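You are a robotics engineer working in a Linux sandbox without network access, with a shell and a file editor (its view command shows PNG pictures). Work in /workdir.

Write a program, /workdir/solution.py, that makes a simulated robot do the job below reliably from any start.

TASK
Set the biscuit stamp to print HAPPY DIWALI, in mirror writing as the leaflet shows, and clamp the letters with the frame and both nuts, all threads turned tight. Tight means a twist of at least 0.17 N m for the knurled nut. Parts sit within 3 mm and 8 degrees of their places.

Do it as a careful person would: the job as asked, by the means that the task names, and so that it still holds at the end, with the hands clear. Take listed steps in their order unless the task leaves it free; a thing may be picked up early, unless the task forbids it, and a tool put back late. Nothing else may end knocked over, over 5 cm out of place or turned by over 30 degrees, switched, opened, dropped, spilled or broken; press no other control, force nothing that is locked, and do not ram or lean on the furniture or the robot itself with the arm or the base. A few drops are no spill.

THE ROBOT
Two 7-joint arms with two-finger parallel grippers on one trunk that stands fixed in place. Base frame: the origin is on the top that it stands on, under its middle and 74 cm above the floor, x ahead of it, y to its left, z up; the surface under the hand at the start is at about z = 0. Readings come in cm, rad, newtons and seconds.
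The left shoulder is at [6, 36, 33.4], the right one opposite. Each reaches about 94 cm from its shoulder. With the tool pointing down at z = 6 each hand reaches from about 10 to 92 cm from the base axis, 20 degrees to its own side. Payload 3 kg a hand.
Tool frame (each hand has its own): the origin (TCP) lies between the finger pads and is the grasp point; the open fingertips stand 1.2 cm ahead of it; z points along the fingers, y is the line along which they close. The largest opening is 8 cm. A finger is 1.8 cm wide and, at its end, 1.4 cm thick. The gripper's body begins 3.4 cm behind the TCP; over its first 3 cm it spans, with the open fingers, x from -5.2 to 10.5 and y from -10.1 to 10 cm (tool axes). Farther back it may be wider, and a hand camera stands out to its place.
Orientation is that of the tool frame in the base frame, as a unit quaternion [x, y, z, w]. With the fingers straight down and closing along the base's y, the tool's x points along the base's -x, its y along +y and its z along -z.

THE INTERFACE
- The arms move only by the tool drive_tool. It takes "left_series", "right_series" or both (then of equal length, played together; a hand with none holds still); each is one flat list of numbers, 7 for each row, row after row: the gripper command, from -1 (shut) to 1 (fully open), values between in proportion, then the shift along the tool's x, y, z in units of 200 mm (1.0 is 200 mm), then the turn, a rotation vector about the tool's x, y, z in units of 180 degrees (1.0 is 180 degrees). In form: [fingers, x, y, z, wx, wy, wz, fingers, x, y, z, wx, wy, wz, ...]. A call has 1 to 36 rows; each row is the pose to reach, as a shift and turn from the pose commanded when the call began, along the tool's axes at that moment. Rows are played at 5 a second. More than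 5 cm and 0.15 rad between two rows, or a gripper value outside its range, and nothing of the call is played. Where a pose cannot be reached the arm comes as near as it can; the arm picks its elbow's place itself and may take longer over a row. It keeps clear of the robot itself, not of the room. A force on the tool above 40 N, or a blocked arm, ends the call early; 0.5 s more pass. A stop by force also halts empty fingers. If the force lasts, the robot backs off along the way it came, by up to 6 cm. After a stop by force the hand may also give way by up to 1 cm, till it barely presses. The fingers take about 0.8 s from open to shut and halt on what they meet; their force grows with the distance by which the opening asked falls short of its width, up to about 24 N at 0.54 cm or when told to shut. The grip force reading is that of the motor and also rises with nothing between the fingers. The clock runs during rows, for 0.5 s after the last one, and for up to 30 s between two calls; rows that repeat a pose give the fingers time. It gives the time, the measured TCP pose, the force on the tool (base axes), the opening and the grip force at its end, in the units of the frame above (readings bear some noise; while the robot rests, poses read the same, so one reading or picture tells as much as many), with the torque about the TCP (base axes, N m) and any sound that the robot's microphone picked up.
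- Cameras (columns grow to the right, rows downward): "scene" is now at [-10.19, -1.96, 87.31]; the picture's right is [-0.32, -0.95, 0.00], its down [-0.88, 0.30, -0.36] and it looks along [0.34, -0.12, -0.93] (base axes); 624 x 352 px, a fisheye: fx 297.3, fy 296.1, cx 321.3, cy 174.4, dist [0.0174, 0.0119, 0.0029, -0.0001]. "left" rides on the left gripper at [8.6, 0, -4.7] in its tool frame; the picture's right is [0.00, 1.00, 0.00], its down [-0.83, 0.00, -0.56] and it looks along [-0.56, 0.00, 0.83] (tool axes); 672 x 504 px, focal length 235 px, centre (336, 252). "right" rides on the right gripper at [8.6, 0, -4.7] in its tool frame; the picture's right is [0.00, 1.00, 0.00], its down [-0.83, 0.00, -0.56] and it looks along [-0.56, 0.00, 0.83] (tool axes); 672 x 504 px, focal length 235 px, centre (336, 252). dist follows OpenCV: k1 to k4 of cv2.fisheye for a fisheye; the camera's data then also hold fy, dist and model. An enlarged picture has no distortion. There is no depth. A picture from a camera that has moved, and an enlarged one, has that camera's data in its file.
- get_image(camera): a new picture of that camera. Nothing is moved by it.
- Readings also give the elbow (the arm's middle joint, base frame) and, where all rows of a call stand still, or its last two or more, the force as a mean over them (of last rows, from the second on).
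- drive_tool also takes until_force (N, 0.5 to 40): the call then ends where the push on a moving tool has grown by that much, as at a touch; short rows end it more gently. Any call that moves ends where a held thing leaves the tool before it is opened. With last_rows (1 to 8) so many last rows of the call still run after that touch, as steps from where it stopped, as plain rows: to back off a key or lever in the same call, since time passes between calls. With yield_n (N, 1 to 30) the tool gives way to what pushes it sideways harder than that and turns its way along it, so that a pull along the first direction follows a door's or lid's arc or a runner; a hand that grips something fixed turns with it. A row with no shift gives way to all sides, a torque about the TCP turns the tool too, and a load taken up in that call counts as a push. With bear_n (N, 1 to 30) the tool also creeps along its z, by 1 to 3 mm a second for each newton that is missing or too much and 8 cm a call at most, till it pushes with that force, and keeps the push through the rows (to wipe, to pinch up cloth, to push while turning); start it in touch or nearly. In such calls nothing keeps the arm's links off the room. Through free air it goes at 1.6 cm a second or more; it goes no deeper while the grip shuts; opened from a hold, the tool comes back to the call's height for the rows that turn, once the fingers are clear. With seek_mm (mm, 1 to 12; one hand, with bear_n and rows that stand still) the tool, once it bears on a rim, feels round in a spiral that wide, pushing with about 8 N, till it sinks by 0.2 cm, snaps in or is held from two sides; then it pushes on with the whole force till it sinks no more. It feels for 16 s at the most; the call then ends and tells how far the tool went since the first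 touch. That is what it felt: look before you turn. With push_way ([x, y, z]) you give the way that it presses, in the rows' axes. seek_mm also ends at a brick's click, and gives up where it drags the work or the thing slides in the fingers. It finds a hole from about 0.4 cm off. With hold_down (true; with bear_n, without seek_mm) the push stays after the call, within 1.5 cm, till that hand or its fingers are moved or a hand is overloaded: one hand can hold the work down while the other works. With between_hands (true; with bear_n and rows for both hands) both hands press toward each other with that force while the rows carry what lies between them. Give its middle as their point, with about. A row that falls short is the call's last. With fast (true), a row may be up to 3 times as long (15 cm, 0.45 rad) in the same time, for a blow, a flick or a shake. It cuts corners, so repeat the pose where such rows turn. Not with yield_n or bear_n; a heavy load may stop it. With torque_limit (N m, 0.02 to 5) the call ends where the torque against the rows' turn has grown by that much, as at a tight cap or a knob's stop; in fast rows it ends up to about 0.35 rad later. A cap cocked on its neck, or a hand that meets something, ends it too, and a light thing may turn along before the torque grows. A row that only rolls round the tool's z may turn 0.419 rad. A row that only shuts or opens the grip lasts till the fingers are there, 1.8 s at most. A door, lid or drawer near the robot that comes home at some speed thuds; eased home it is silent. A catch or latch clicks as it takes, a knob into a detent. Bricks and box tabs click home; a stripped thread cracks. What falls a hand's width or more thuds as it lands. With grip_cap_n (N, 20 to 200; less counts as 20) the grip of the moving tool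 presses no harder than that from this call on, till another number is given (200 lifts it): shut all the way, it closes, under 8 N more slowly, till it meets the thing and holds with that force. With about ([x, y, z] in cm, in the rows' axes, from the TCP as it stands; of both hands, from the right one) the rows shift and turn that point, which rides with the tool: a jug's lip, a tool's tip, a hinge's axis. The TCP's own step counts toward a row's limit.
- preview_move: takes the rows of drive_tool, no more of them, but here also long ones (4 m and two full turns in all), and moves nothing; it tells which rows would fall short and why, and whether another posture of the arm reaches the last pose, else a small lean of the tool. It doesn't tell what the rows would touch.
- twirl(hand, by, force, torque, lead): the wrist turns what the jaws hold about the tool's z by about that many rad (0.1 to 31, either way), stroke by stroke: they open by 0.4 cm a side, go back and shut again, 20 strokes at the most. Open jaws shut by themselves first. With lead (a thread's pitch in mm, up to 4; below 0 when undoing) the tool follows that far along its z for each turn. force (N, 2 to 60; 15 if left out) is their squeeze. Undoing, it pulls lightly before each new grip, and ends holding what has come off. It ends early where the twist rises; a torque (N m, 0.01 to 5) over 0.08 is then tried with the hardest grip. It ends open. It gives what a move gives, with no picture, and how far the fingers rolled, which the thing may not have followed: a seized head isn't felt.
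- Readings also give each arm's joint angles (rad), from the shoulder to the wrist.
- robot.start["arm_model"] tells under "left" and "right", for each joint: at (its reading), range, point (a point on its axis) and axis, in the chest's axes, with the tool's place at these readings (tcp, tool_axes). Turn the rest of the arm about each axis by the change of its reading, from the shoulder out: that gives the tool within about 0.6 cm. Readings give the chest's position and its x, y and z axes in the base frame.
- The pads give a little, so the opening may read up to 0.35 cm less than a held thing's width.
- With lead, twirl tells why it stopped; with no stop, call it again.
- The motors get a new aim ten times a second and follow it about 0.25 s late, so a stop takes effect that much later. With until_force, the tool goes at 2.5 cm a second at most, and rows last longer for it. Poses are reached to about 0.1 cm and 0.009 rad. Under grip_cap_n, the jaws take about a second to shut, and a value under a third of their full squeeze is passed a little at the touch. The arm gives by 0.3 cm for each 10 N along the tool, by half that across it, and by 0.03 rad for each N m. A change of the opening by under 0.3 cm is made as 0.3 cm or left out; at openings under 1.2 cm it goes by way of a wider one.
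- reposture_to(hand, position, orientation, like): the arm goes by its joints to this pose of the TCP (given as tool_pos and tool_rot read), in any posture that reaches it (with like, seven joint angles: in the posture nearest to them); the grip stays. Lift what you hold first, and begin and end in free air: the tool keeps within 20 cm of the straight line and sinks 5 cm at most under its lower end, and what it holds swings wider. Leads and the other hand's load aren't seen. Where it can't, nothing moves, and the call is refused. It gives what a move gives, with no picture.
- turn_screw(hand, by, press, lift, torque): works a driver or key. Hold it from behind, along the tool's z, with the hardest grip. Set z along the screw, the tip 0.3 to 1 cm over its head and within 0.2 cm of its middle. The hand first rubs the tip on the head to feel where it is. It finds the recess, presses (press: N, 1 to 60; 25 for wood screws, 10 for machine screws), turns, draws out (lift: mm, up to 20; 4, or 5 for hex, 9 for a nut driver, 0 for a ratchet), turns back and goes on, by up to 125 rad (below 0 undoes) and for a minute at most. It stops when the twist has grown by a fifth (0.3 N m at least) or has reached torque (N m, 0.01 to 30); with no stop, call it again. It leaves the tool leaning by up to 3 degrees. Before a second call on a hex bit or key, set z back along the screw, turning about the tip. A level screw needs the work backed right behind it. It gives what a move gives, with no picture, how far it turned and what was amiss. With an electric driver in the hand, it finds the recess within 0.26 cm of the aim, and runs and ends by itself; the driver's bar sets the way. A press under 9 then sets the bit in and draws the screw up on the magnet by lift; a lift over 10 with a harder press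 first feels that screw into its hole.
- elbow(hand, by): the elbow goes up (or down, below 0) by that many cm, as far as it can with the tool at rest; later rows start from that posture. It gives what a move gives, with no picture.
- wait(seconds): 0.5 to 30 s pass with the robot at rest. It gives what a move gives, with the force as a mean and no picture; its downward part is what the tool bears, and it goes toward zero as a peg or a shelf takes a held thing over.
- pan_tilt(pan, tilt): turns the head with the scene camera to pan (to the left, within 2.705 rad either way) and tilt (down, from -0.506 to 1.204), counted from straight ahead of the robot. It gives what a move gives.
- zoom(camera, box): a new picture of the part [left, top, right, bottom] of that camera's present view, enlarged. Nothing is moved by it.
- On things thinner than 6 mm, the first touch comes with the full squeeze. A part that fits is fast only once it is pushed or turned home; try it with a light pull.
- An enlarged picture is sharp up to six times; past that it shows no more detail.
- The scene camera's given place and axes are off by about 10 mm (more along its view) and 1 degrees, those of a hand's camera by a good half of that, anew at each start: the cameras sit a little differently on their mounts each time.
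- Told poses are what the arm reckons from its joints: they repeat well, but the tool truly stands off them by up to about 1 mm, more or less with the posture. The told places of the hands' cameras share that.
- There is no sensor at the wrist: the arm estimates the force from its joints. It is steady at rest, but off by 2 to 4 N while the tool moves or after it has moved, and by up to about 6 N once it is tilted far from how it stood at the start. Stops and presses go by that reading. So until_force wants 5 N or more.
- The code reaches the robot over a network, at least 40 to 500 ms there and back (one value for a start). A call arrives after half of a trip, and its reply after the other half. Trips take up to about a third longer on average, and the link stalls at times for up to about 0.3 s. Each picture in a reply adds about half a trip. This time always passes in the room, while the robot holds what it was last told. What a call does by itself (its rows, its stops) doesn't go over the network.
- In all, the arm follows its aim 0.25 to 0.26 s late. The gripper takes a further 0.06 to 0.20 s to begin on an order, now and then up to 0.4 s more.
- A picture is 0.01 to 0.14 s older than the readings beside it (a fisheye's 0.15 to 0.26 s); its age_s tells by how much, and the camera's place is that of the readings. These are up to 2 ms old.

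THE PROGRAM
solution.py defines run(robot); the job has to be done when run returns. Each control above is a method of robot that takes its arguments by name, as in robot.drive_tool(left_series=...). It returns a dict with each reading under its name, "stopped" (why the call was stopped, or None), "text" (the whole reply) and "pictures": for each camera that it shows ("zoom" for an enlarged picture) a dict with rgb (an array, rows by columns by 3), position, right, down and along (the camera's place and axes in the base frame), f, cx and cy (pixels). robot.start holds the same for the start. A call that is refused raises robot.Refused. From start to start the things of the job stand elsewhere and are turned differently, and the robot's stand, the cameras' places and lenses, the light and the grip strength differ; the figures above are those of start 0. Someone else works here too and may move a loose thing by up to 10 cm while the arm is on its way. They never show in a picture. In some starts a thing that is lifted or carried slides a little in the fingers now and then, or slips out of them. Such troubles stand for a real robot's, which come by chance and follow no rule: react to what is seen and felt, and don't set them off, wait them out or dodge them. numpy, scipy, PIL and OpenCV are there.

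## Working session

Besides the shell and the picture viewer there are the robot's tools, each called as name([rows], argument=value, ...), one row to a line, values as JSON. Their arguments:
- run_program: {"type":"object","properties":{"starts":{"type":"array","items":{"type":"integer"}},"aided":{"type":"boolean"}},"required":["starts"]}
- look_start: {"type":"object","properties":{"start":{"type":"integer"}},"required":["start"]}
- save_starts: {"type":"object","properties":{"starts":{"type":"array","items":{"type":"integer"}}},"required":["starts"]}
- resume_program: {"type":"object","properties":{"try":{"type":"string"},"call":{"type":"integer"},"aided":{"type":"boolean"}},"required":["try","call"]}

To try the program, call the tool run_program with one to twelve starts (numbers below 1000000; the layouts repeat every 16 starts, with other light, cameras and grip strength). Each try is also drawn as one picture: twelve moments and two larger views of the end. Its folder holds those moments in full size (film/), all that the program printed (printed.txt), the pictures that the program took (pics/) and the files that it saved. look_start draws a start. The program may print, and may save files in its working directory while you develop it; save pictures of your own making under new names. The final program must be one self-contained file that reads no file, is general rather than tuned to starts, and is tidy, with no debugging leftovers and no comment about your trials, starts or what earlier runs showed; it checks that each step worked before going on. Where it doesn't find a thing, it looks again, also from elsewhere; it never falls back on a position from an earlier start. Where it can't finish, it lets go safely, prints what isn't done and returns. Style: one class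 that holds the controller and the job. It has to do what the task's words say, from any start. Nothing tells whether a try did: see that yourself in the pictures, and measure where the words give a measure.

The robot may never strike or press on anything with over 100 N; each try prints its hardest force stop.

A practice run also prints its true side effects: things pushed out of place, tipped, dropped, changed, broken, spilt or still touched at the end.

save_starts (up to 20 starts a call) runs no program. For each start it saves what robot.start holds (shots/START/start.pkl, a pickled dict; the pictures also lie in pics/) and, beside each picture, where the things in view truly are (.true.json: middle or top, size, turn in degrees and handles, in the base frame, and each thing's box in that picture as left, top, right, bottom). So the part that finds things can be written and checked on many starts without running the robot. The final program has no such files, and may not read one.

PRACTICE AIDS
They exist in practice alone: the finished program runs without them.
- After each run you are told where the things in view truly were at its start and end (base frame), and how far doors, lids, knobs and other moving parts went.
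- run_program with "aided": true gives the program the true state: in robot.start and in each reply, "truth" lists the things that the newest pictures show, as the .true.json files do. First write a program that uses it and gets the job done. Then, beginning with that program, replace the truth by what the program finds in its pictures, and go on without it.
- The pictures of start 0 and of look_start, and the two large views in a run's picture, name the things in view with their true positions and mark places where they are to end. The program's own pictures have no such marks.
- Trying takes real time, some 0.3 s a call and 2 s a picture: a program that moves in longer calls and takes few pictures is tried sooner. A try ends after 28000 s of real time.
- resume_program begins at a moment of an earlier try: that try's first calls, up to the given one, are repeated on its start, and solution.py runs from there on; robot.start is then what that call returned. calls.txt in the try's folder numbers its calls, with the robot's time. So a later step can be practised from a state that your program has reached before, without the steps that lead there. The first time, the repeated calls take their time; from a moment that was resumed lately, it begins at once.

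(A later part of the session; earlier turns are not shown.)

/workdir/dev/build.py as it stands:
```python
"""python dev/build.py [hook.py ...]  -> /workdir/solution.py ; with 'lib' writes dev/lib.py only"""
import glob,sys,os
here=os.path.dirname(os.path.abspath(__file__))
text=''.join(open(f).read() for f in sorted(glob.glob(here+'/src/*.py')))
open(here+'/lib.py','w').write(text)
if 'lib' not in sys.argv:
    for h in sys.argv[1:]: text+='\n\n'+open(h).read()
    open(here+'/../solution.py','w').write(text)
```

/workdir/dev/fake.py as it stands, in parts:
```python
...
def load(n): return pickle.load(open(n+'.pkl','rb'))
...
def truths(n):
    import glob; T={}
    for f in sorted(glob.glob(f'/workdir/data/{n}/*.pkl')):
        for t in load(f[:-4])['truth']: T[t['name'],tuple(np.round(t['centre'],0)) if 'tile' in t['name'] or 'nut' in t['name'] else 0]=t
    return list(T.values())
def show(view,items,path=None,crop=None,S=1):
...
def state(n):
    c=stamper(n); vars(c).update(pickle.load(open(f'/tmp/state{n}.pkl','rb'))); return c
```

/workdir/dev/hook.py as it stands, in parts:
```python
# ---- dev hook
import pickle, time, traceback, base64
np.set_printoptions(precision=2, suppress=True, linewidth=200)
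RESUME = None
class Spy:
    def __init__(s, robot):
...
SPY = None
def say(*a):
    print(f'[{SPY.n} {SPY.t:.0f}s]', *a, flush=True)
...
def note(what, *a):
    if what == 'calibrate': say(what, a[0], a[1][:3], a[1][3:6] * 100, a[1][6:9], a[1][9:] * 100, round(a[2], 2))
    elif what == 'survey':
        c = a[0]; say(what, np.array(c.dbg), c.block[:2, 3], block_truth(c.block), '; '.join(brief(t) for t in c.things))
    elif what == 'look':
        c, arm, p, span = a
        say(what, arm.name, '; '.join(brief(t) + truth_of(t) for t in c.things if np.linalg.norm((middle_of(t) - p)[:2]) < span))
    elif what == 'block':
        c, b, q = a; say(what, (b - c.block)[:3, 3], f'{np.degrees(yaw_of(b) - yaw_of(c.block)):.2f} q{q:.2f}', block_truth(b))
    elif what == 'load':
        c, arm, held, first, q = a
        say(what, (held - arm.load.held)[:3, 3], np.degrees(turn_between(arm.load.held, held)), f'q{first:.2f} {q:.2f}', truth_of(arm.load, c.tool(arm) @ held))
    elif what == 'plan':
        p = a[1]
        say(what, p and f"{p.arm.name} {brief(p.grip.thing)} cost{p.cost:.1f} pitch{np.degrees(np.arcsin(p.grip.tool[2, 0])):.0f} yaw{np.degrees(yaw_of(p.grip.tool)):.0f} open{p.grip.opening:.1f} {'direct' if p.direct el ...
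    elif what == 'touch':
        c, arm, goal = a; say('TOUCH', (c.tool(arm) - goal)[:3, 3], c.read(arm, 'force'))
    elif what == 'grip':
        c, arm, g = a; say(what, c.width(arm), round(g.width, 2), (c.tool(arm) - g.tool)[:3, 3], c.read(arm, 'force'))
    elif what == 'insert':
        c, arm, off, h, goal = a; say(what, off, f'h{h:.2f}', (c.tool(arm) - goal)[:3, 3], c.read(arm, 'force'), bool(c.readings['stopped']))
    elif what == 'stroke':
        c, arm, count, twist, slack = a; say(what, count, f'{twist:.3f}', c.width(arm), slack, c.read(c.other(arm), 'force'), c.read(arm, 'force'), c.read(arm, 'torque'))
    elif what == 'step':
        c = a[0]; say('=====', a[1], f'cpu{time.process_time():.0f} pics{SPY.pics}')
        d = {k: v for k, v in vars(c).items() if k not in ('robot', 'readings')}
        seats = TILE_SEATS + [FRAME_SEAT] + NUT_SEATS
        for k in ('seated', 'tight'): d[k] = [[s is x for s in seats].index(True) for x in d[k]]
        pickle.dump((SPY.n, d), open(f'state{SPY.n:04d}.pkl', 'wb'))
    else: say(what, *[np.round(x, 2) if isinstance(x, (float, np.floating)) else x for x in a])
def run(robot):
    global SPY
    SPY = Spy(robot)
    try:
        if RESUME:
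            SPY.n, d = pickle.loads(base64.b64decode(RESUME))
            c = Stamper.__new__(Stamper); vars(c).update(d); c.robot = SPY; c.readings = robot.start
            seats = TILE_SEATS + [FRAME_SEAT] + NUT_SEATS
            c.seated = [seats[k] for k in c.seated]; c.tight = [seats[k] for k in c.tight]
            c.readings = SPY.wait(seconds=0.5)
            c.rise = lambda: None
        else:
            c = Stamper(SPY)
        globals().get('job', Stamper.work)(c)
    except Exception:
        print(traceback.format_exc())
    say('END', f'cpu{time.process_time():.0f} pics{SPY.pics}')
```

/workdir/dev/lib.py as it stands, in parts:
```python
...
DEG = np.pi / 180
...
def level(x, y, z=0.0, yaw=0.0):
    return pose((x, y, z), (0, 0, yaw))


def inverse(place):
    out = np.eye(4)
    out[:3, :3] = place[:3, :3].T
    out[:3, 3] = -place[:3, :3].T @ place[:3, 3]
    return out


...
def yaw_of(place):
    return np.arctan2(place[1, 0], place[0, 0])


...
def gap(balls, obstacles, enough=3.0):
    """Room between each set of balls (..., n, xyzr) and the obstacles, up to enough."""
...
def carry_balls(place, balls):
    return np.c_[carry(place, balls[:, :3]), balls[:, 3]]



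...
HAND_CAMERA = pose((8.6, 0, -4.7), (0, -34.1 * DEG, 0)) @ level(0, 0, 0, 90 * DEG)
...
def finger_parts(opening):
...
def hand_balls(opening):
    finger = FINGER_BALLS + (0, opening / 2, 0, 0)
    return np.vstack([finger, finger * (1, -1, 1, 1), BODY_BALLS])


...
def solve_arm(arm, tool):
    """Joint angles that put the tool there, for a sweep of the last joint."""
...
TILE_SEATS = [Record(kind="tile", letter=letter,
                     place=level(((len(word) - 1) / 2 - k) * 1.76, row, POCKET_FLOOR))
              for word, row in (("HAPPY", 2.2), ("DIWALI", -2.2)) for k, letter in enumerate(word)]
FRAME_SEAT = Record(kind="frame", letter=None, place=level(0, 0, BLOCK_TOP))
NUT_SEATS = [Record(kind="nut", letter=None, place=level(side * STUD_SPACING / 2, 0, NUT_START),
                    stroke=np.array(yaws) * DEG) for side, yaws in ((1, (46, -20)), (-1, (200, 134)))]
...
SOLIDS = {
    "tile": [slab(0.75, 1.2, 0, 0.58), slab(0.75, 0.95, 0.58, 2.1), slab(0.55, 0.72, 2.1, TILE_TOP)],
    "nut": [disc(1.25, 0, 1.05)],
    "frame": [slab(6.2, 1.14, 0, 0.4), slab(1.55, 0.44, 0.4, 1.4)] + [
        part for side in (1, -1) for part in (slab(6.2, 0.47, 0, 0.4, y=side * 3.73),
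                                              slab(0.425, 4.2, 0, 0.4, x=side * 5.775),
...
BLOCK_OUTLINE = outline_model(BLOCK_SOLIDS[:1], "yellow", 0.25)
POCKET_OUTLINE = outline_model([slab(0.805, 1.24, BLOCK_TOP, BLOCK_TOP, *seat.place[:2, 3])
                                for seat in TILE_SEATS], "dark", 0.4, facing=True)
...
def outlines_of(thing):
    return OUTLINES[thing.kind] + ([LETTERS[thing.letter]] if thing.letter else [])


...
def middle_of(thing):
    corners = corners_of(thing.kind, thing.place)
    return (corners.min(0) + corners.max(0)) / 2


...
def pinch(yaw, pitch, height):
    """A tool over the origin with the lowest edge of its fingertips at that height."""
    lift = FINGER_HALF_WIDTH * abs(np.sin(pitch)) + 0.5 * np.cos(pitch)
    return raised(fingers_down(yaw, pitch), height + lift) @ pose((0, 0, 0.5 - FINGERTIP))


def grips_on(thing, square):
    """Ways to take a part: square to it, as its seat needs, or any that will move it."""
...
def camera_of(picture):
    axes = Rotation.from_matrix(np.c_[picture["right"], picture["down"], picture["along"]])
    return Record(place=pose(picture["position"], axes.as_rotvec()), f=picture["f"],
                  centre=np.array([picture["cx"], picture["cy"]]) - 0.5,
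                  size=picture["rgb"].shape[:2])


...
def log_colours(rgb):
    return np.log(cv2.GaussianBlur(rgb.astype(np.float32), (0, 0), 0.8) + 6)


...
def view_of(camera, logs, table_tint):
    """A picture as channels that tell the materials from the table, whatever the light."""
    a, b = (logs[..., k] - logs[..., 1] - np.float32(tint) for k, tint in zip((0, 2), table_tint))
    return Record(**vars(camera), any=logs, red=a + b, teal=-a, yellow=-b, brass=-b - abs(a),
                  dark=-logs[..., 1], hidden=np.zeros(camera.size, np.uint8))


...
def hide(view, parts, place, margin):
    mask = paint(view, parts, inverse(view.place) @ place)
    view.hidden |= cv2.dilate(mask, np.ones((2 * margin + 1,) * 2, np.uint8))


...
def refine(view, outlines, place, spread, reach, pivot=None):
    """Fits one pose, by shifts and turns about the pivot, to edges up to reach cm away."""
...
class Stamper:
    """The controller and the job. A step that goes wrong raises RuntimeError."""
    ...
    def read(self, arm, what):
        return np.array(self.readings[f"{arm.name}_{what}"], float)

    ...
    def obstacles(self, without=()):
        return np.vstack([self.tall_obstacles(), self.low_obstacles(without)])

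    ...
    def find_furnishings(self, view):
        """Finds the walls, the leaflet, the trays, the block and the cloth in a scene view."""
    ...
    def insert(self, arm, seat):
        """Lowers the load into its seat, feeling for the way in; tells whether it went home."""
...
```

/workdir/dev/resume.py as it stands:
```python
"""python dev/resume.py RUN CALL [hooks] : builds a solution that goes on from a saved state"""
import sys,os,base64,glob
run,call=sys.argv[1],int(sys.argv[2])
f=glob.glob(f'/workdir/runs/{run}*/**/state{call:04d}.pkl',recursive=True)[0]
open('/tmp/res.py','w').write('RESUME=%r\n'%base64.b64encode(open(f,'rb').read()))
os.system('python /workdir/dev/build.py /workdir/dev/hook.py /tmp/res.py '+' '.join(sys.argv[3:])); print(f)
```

View /tmp/m.png

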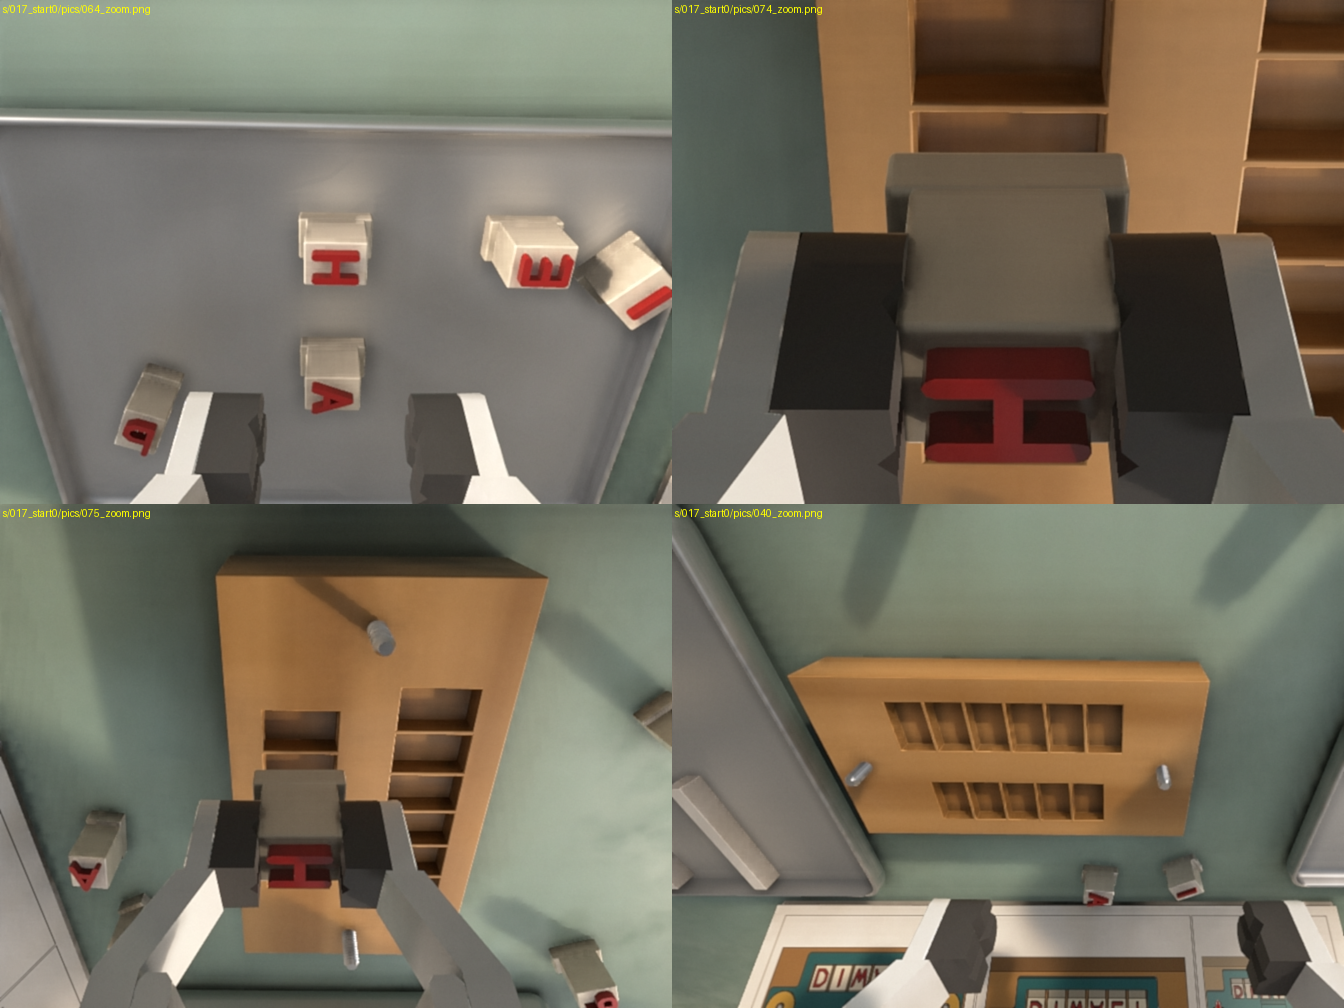

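```bash
cd /workdir; df -h . | tail -1; python - <<'E'
import re
s=open('dev/hook.py').read()
s=s.replace('''def run(robot):
    global SPY''','''def dump_state(c):
    d = {k: v for k, v in vars(c).items() if k != 'robot'}
    d['readings'] = {k: v for k, v in c.readings.items() if k not in ('pictures', 'truth', 'arm_model')}
    seats = TILE_SEATS + [FRAME_SEAT] + NUT_SEATS
    for k in ('seated', 'tight'): d[k] = [[s is x for s in seats].index(True) for x in d[k]]
    return d
VIEWS = {}
_hand_view, _scene_view = Stamper.hand_view, Stamper.scene_view
def hand_view(c, arm, point, span):
    view = _hand_view(c, arm, point, span)
    VIEWS[SPY.n] = pickle.dumps((SPY.pics, dump_state(c), arm.name, point, span, SPY.truth))
    return view
def scene_view(c):
    view = _scene_view(c)
    VIEWS[SPY.n] = pickle.dumps((SPY.pics - 8, dump_state(c), 'scene', None, None, SPY.truth))
    return view
Stamper.hand_view, Stamper.scene_view = hand_view, scene_view
def run(robot):
    global SPY''')
s=s.replace('''        d = {k: v for k, v in vars(c).items() if k not in ('robot', 'readings')}
        seats = TILE_SEATS + [FRAME_SEAT] + NUT_SEATS
        for k in ('seated', 'tight'): d[k] = [[s is x for s in seats].index(True) for x in d[k]]
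        pickle.dump((SPY.n, d), open(f'state{SPY.n:04d}.pkl', 'wb'))
''','''        STATES[SPY.n] = pickle.dumps((SPY.n, dump_state(c)))
''').replace("RESUME = None","RESUME = None\nSTATES = {}")
s=s.replace("    say('END'","    pickle.dump((STATES, VIEWS), open('dev.pkl', 'wb'))\n    say('END'")
open('dev/hook.py','w').write(s)
s=open('dev/resume.py').read()
s=s.replace("f=glob.glob(f'/workdir/runs/{run}*/**/state{call:04d}.pkl',recursive=True)[0]","import pickle\nf=glob.glob(f'/workdir/runs/{run}*/dev.pkl')[0]").replace("open(f,'rb').read()","pickle.load(open(f,'rb'))[0][call]")
open('dev/resume.py','w').write(s)
E
cat >> dev/fake.py <<'E'
import glob,json
from PIL import Image
class Replay:
    class Refused(Exception): pass
    def __init__(s,files): s.files=list(files)
    def pic(s):
        f=s.files.pop(0); d=json.load(open(f[:-4]+'.json')); d['rgb']=np.array(Image.open(f).convert('RGB')); s.last=f; return d
    def zoom(s,**k): return {'pictures':{'zoom':s.pic()}}
    def get_image(s,**k): return {'pictures':{'scene':s.pic()}}
def restore(d,robot=None):
    c=Stamper.__new__(Stamper); vars(c).update(d); c.robot=robot
    seats=TILE_SEATS+[FRAME_SEAT]+NUT_SEATS
    c.seated=[seats[k] for k in c.seated]; c.tight=[seats[k] for k in c.tight]; return c
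def devpkl(run): return pickle.load(open(glob.glob(f'/workdir/runs/{run}*/dev.pkl')[0],'rb'))
def replay(run,call):
    """stamper, arm, point, span, truth as they were at that picture"""
    k,d,name,point,span,truth=pickle.loads(devpkl(run)[1][call])
    files=[f for f in sorted(glob.glob(f'/workdir/runs/{run}*/pics/*.png'),key=lambda f:int(os.path.basename(f).split('_')[0])) if not os.path.basename(f).startswith('000')]
    c=restore(d,Replay(files[k-1:]))
    return c,next((a for a in c.arms if a.name==name),None),point,span,truth
def at_step(run,call): return restore(pickle.loads(devpkl(run)[0][call])[1])
E
cat > /tmp/t8.py <<'E'
import sys; sys.path.insert(0,'/workdir/dev')
from fake import *
n,d=pickle.load(open('/workdir/runs/017_start0/state0051.pkl','rb'))
c=restore(d,Replay(['/workdir/runs/017_start0/pics/075_zoom.png']))
p=c.robot.pic(); cam=camera_of(p); cam.place=cam.place@c.mounts['right']
v=view_of(cam,log_colours(p['rgb']),c.tints['right'])
print(c.block)
a=show(v,[(BLOCK_OUTLINE,c.block),(POCKET_OUTLINE,c.block)])
y=np.clip(v.yellow*200+60,0,255).astype(np.uint8)
cv2.imwrite('/tmp/m.png',np.hstack([a[...,::-1],np.dstack([y]*3)]))
E
python /tmp/t8.py
```

```text
/dev/vda        252G  2.2G   80G   3% /
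[[-0.01  1.    0.   38.29]
 [-1.   -0.01  0.   -1.78]
 [ 0.   -0.    1.   -0.  ]
 [ 0.    0.    0.    1.  ]]
```

View /tmp/m.png

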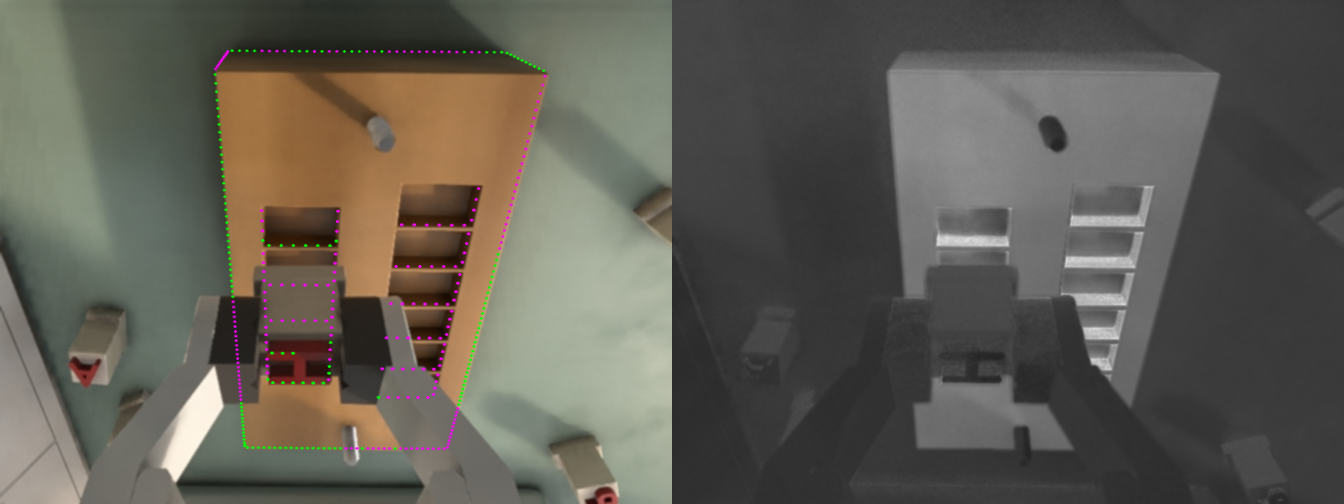

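```bash
cd /workdir; cat > /tmp/t8.py <<'E'
import sys; sys.path.insert(0,'/workdir/dev')
from fake import *
n,d=pickle.load(open('/workdir/runs/017_start0/state0051.pkl','rb'))
c=restore(d,Replay(['/workdir/runs/017_start0/pics/075_zoom.png','/workdir/runs/017_start0/pics/074_zoom.png']))
def nxt():
    p=c.robot.pic(); cam=camera_of(p); tool=cam.place@inverse(HAND_CAMERA); cam.place=cam.place@c.mounts['right']
    v=view_of(cam,log_colours(p['rgb']),c.tints['right']); hide(v,finger_parts(1.84),tool,int(v.f/70)); return v,tool
v,tool=nxt(); print(tool)
for nm,(x,y) in dict(top=(300,150),side=(300,62),side2=(480,62),table=(100,100),shadow=(400,30),shadow2=(150,200)).items(): print(nm,-v.teal[y,x],v.yellow[y,x],v.dark[y,x])
g=pinch(90*DEG,10*DEG,0.85); held=inverse(g)@level(0,0,0,90*DEG)
hide(v,SOLIDS['tile'],tool@held,8)
b,q=refine(v,[BLOCK_OUTLINE,POCKET_OUTLINE],c.block,(0.2,0.2,0.03,.002,.002,.02),0.15); print(b[:3,3],np.degrees(yaw_of(b)),q)
a=show(v,[(BLOCK_OUTLINE,b),(POCKET_OUTLINE,b)])
v,tool=nxt(); th=Record(kind='tile',letter='H')
a1=show(v,[(o,tool@held) for o in outlines_of(th)])
T,q=refine(v,outlines_of(th),tool@held,(0.08,0.05,0.08,0.01,0.03,0.02),0.25,tool); print((inverse(tool)@T-held)[:3,3],q,T[:3,3],(tool@held)[:3,3])
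a2=show(v,[(o,T) for o in outlines_of(th)])
cv2.imwrite('/tmp/m.png',np.vstack([np.hstack([a,a*0]),np.hstack([a1,a2])])[...,::-1])
E
python /tmp/t8.py
```

```text
[[-0.01 -1.   -0.   40.48]
 [-0.99  0.01 -0.17 -5.19]
 [ 0.17 -0.   -0.99  7.12]
 [ 0.    0.    0.    1.  ]]
top 0.44956112 0.39841843 -4.674815
side 0.29394007 0.19356394 -3.9562392
side2 0.1990509 0.13674927 -4.057807
table 0.01599741 0.026257992 -4.6580133
shadow 0.04891014 0.024499655 -4.0031466
shadow2 -0.016708374 -0.042325974 -4.7455163
[38.26 -1.75  0.03] -90.43322504133755 0.8034296035766602
[-0.17 -0.01  0.04] 0.8333333134651184 [40.5  -5.15  4.86] [40.48 -5.31  4.93]
```

View /tmp/m.png

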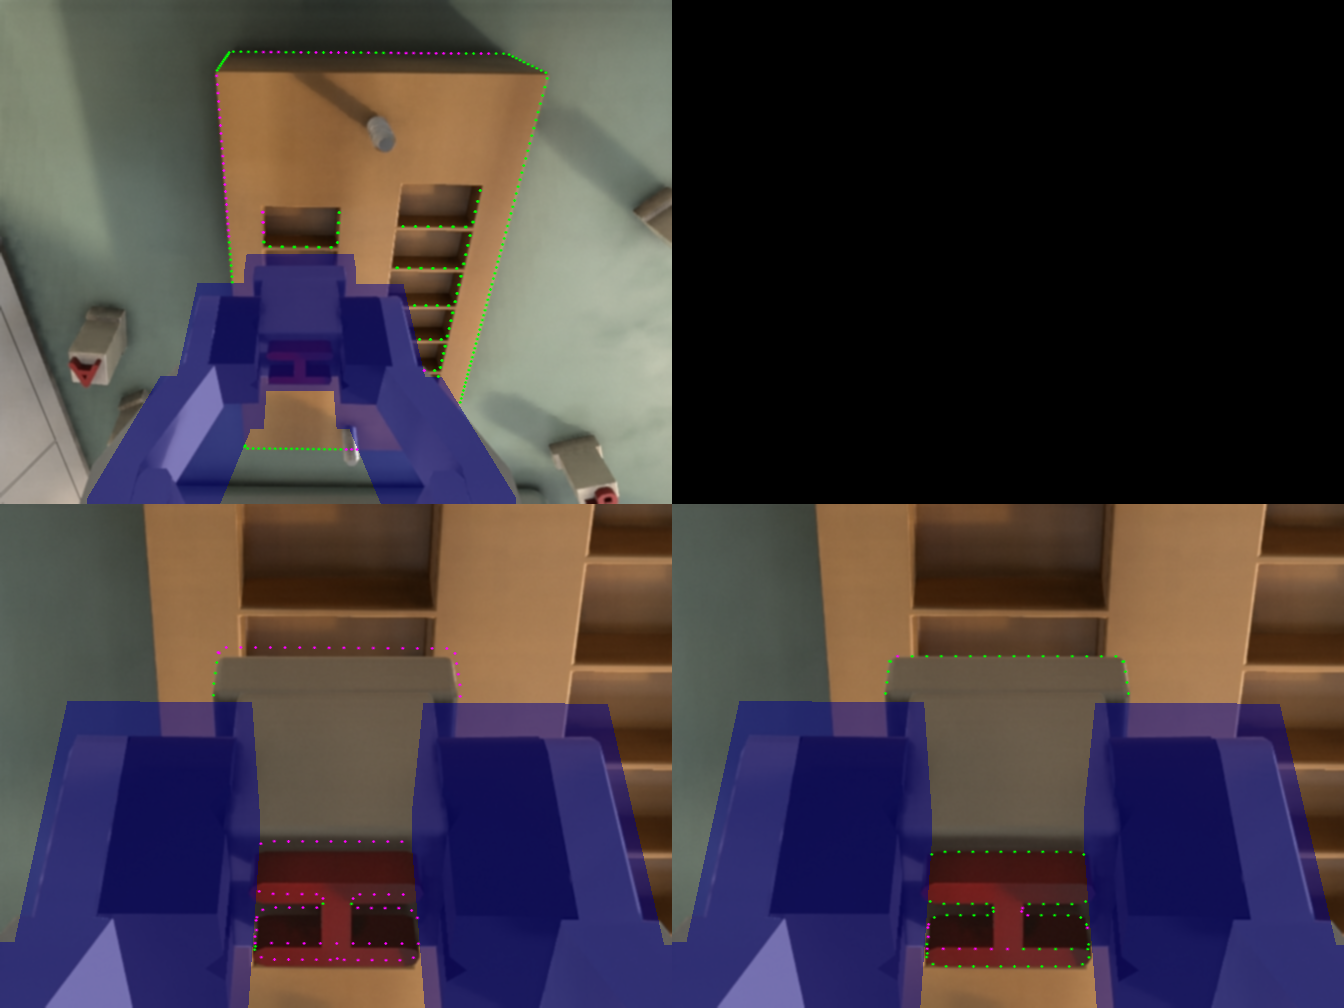

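```bash
cd /workdir; cat > /tmp/t7.py <<'E'
import sys; sys.path.insert(0,'/workdir/dev')
from fake import *
c=state(14)
th=[t for t in c.things if t.letter=='I' and t.place[0,3]<20][0]; print(th.place)
obs=c.obstacles([th]); print([ (t.letter or t.kind, middle_of(t)) for t in c.things if np.linalg.norm(middle_of(t)-middle_of(th))<12],[t.place[:2,3] for t in c.trays], c.cloth)
for g in grips_on(th,True):
    if g.opening<2.6 and g.cost<3:
        b=carry_balls(g.tool,hand_balls(g.opening)); r=[gap(b,obs[k:k+1]) for k in range(len(obs))]; k=int(np.argmin(r)); print(round(np.degrees(yaw_of(g.tool))),round(np.degrees(np.arcsin(g.tool[2,0]))),r[k],k,obs[k,:3],obs[k,12:])
c=state(3); print([(t.letter or t.kind, middle_of(t)[:2].round(1).tolist()) for t in c.things]); print([(t['name'],t['centre'],t['tilt']) for t in truths(3) if ' a ' in t['name']], c.walls)
v=c.scene_view(); c.find_furnishings(v); cv2.imwrite('/tmp/m.png',show(v,[])[...,::-1])
E
python /tmp/t7.py
```

```text
[[ 0.13 -0.99 -0.   13.06]
 [ 0.99  0.13 -0.    8.65]
 [ 0.   -0.    1.   -0.  ]
 [ 0.    0.    0.    1.  ]]
[('D', array([14.78,  4.88,  1.2 ])), ('I', array([13.06,  8.65,  1.2 ]))] [array([33.86, 17.82]), array([ 33.72, -28.6 ])] [[28.99 42.4   0.5   0.51 -0.86  0.    0.86  0.51  0.    0.    0.    1.    5.04  2.3   1.5   4.  ]]
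82 0 0.848562868108381 3 [  0.   0. -25.] [150. 150.  25.   0.]
82 0 1.1485628553390335 3 [  0.   0. -25.] [150. 150.  25.   0.]
82 0 1.4985628404414584 3 [  0.   0. -25.] [150. 150.  25.   0.]
82 10 0.8485847929486923 3 [  0.   0. -25.] [150. 150.  25.   0.]
82 10 1.0422648980115707 7 [0.  0.  2.5] [0.5 0.5 3.  4.5]
82 10 1.1600036744451079 7 [0.  0.  2.5] [0.5 0.5 3.  4.5]
82 -10 0.8489336382631656 3 [  0.   0. -25.] [150. 150.  25.   0.]
82 -10 1.1489336254938145 3 [  0.   0. -25.] [150. 150.  25.   0.]
82 -10 1.498933610596243 3 [  0.   0. -25.] [150. 150.  25.   0.]
82 20 -0.4458064444949935 6 [-1.5  0.  10.5] [7.5 2.  0.2 1. ]
82 20 -0.42820672183597064 6 [-1.5  0.  10.5] [7.5 2.  0.2 1. ]
82 20 -0.30645546344248065 6 [-1.5  0.  10.5] [7.5 2.  0.2 1. ]
82 -20 0.8489064136786766 3 [  0.   0. -25.] [150. 150.  25.   0.]
82 -20 1.1489064009093255 3 [  0.   0. -25.] [150. 150.  25.   0.]
82 -20 1.498906386011754 3 [  0.   0. -25.] [150. 150.  25.   0.]
82 30 -1.3156073424703862 7 [0.  0.  2.5] [0.5 0.5 3.  4.5]
82 30 -1.1965314386725243 7 [0.  0.  2.5] [0.5 0.5 3.  4.5]
82 -30 -0.19182235356645594 3 [  0.   0. -25.] [150. 150.  25.   0.]
82 -30 0.10817763366419297 3 [  0.   0. -25.] [150. 150.  25.   0.]
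82 40 -2.675116796315375 7 [0.  0.  2.5] [0.5 0.5 3.  4.5]
-98 0 0.848562868108381 3 [  0.   0. -25.] [150. 150.  25.   0.]
-98 0 1.1485628553390335 3 [  0.   0. -25.] [150. 150.  25.   0.]
-98 0 1.4985628404414584 3 [  0.   0. -25.] [150. 150.  25.   0.]
-98 10 0.8489336382631656 3 [  0.   0. -25.] [150. 150.  25.   0.]
-98 10 1.148933625493818 3 [  0.   0. -25.] [150. 150.  25.   0.]
-98 10 1.498933610596243 3 [  0.   0. -25.] [150. 150.  25.   0.]
-98 -10 0.8485847929486923 3 [  0.   0. -25.] [150. 150.  25.   0.]
-98 -10 1.0422648980115734 7 [0.  0.  2.5] [0.5 0.5 3.  4.5]
-98 -10 1.1600036744451097 7 [0.  0.  2.5] [0.5 0.5 3.  4.5]
-98 20 0.8489064136786766 3 [  0.   0. -25.] [150. 150.  25.   0.]
-98 20 1.148906400909329 3 [  0.   0. -25.] [150. 150.  25.   0.]
-98 20 1.498906386011754 3 [  0.   0. -25.] [150. 150.  25.   0.]
-98 -20 -0.4458064444949926 6 [-1.5  0.  10.5] [7.5 2.  0.2 1. ]
-98 -20 -0.4282067218359694 6 [-1.5  0.  10.5] [7.5 2.  0.2 1. ]
-98 -20 -0.3064554634424791 6 [-1.5  0.  10.5] [7.5 2.  0.2 1. ]
-98 30 0.8488747165552333 3 [  0.   0. -25.] [150. 150.  25.   0.]
-98 30 1.1488747037858857 3 [  0.   0. -25.] [150. 150.  25.   0.]
-98 -30 -1.3156073424703858 7 [0.  0.  2.5] [0.5 0.5 3.  4.5]
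-98 -30 -1.1965314386725239 7 [0.  0.  2.5] [0.5 0.5 3.  4.5]
-98 40 0.8488395099938906 3 [  0.   0. -25.] [150. 150.  25.   0.]
[('I', [26.4, -4.9]), ('P', [23.9, 15.1]), ('L', [20.5, 1.5]), ('P', [20.5, 6.4]), ('I', [46.4, 2.3]), ('H', [38.8, 22.8]), ('D', [49.0, -14.8]), ('E', [45.0, 22.8]), ('A', [38.7, 17.6]), ('Y', [36.0, -26.6]), ('W', [41.3, -37.9]), ('nut', [48.9, -34.5]), ('nut', [21.8, -37.2]), ('Y', [45.5, 31.0]), ('T', [35.9, -31.0]), ('frame', [24.6, -19.5])]
[('letter a tile', [45.5, 31.3, 1.2], 0), ('letter a tile', [38.8, 17.7, 1.6], 0)] [[  1.07 -58.93]
 [ 74.57  54.79]]
```

View /tmp/m.png

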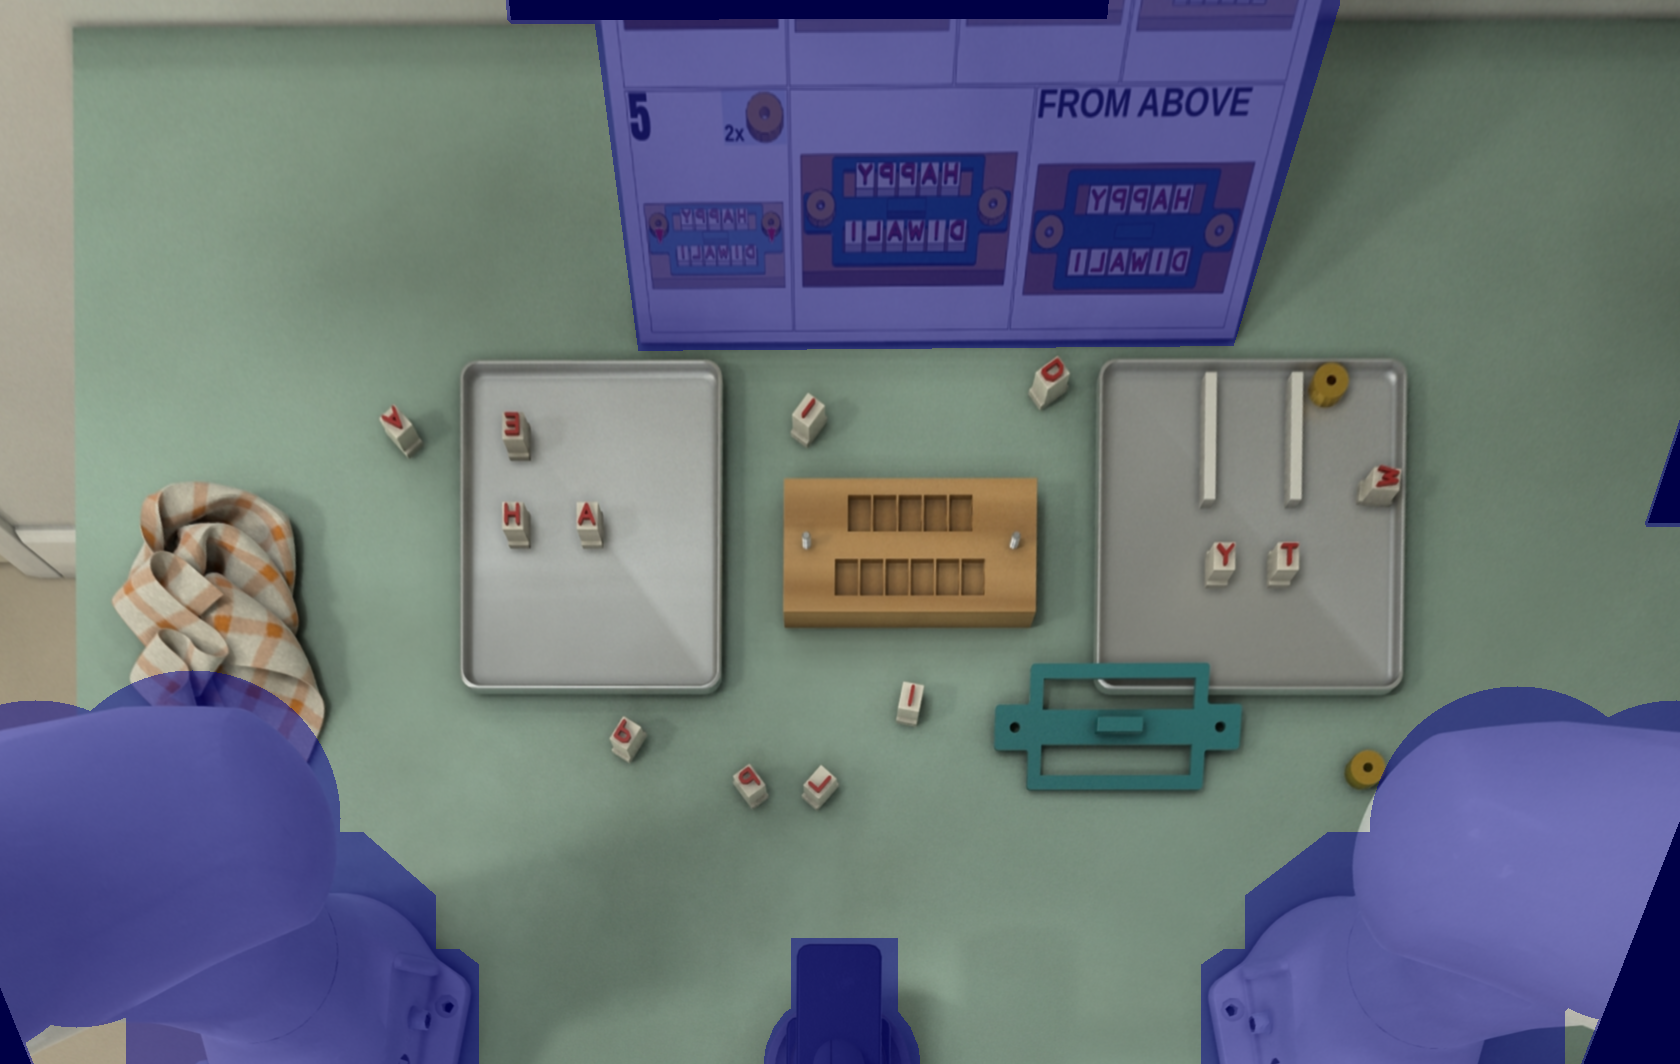

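```bash
cd /workdir; cat > /tmp/t7.py <<'E'
import sys; sys.path.insert(0,'/workdir/dev')
from fake import *
c=state(14)
th=[t for t in c.things if t.letter=='I' and t.place[0,3]<20 and t.place[1,3]>20][0]; print(th.place)
obs=c.obstacles([th]); print([ (t.letter or t.kind, middle_of(t)) for t in c.things if np.linalg.norm(middle_of(t)-middle_of(th))<12],[t.place[:2,3] for t in c.trays], c.cloth)
seen=set()
for g in grips_on(th,True):
    key=(round(np.degrees(yaw_of(g.tool))),round(np.degrees(np.arcsin(g.tool[2,0]))))
    if g.opening<2.6 and key not in seen:
        seen.add(key)
        b=carry_balls(g.tool,hand_balls(g.opening)); r=[gap(b,obs[k:k+1]) for k in range(len(obs))]; k=int(np.argmin(r)); print(key,round(r[k],2),k,obs[k,:3],obs[k,12:],[len(solve_arm(a,g.tool)) for a in c.arms])
v=c.scene_view(); c.find_furnishings(v); im=show(v,[]); cv2.imwrite('/tmp/m.png',im[500:,:900,::-1])
E
python /tmp/t7.py
```

```text
[[-0.99 -0.17 -0.   15.44]
 [ 0.17 -0.99  0.   29.24]
 [-0.    0.    1.   -0.  ]
 [ 0.    0.    0.    1.  ]]
[('I', array([15.44, 29.24,  1.2 ])), ('A', array([26.93, 30.35,  1.2 ]))] [array([33.86, 17.82]), array([ 33.72, -28.6 ])] [[28.99 42.4   0.5   0.51 -0.86  0.    0.86  0.51  0.    0.    0.    1.    5.04  2.3   1.5   4.  ]]
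(170, 0) -4.81 11 [ 6. 36.  7.] [5. 5. 5. 2.] [1, 44]
(170, 10) -4.65 11 [ 6. 36.  7.] [5. 5. 5. 2.] [50, 51]
(170, -10) -5.02 11 [ 6. 36.  7.] [5. 5. 5. 2.] [0, 41]
(170, 20) -4.45 11 [ 6. 36.  7.] [5. 5. 5. 2.] [55, 59]
(170, -20) -4.91 11 [ 6. 36.  7.] [5. 5. 5. 2.] [0, 41]
(170, 30) -3.7 11 [ 6. 36.  7.] [5. 5. 5. 2.] [25, 58]
(170, -30) -5.01 11 [ 6. 36.  7.] [5. 5. 5. 2.] [0, 40]
(170, 40) -2.55 11 [ 6. 36.  7.] [5. 5. 5. 2.] [36, 55]
(-10, 0) -2.83 11 [ 6. 36.  7.] [5. 5. 5. 2.] [2, 56]
(-10, 10) -4.07 11 [ 6. 36.  7.] [5. 5. 5. 2.] [0, 58]
(-10, -10) -1.86 11 [ 6. 36.  7.] [5. 5. 5. 2.] [62, 54]
(-10, 20) -4.97 11 [ 6. 36.  7.] [5. 5. 5. 2.] [0, 58]
(-10, -20) -0.77 11 [ 6. 36.  7.] [5. 5. 5. 2.] [83, 57]
(-10, 30) -5.16 11 [ 6. 36.  7.] [5. 5. 5. 2.] [0, 58]
(-10, -30) -0.63 21 [33.86 17.82 -0.28] [ 9.25 11.5   0.7   0.  ] [38, 59]
(-10, 40) -6.28 11 [ 6. 36.  7.] [5. 5. 5. 2.] [4, 52]
```

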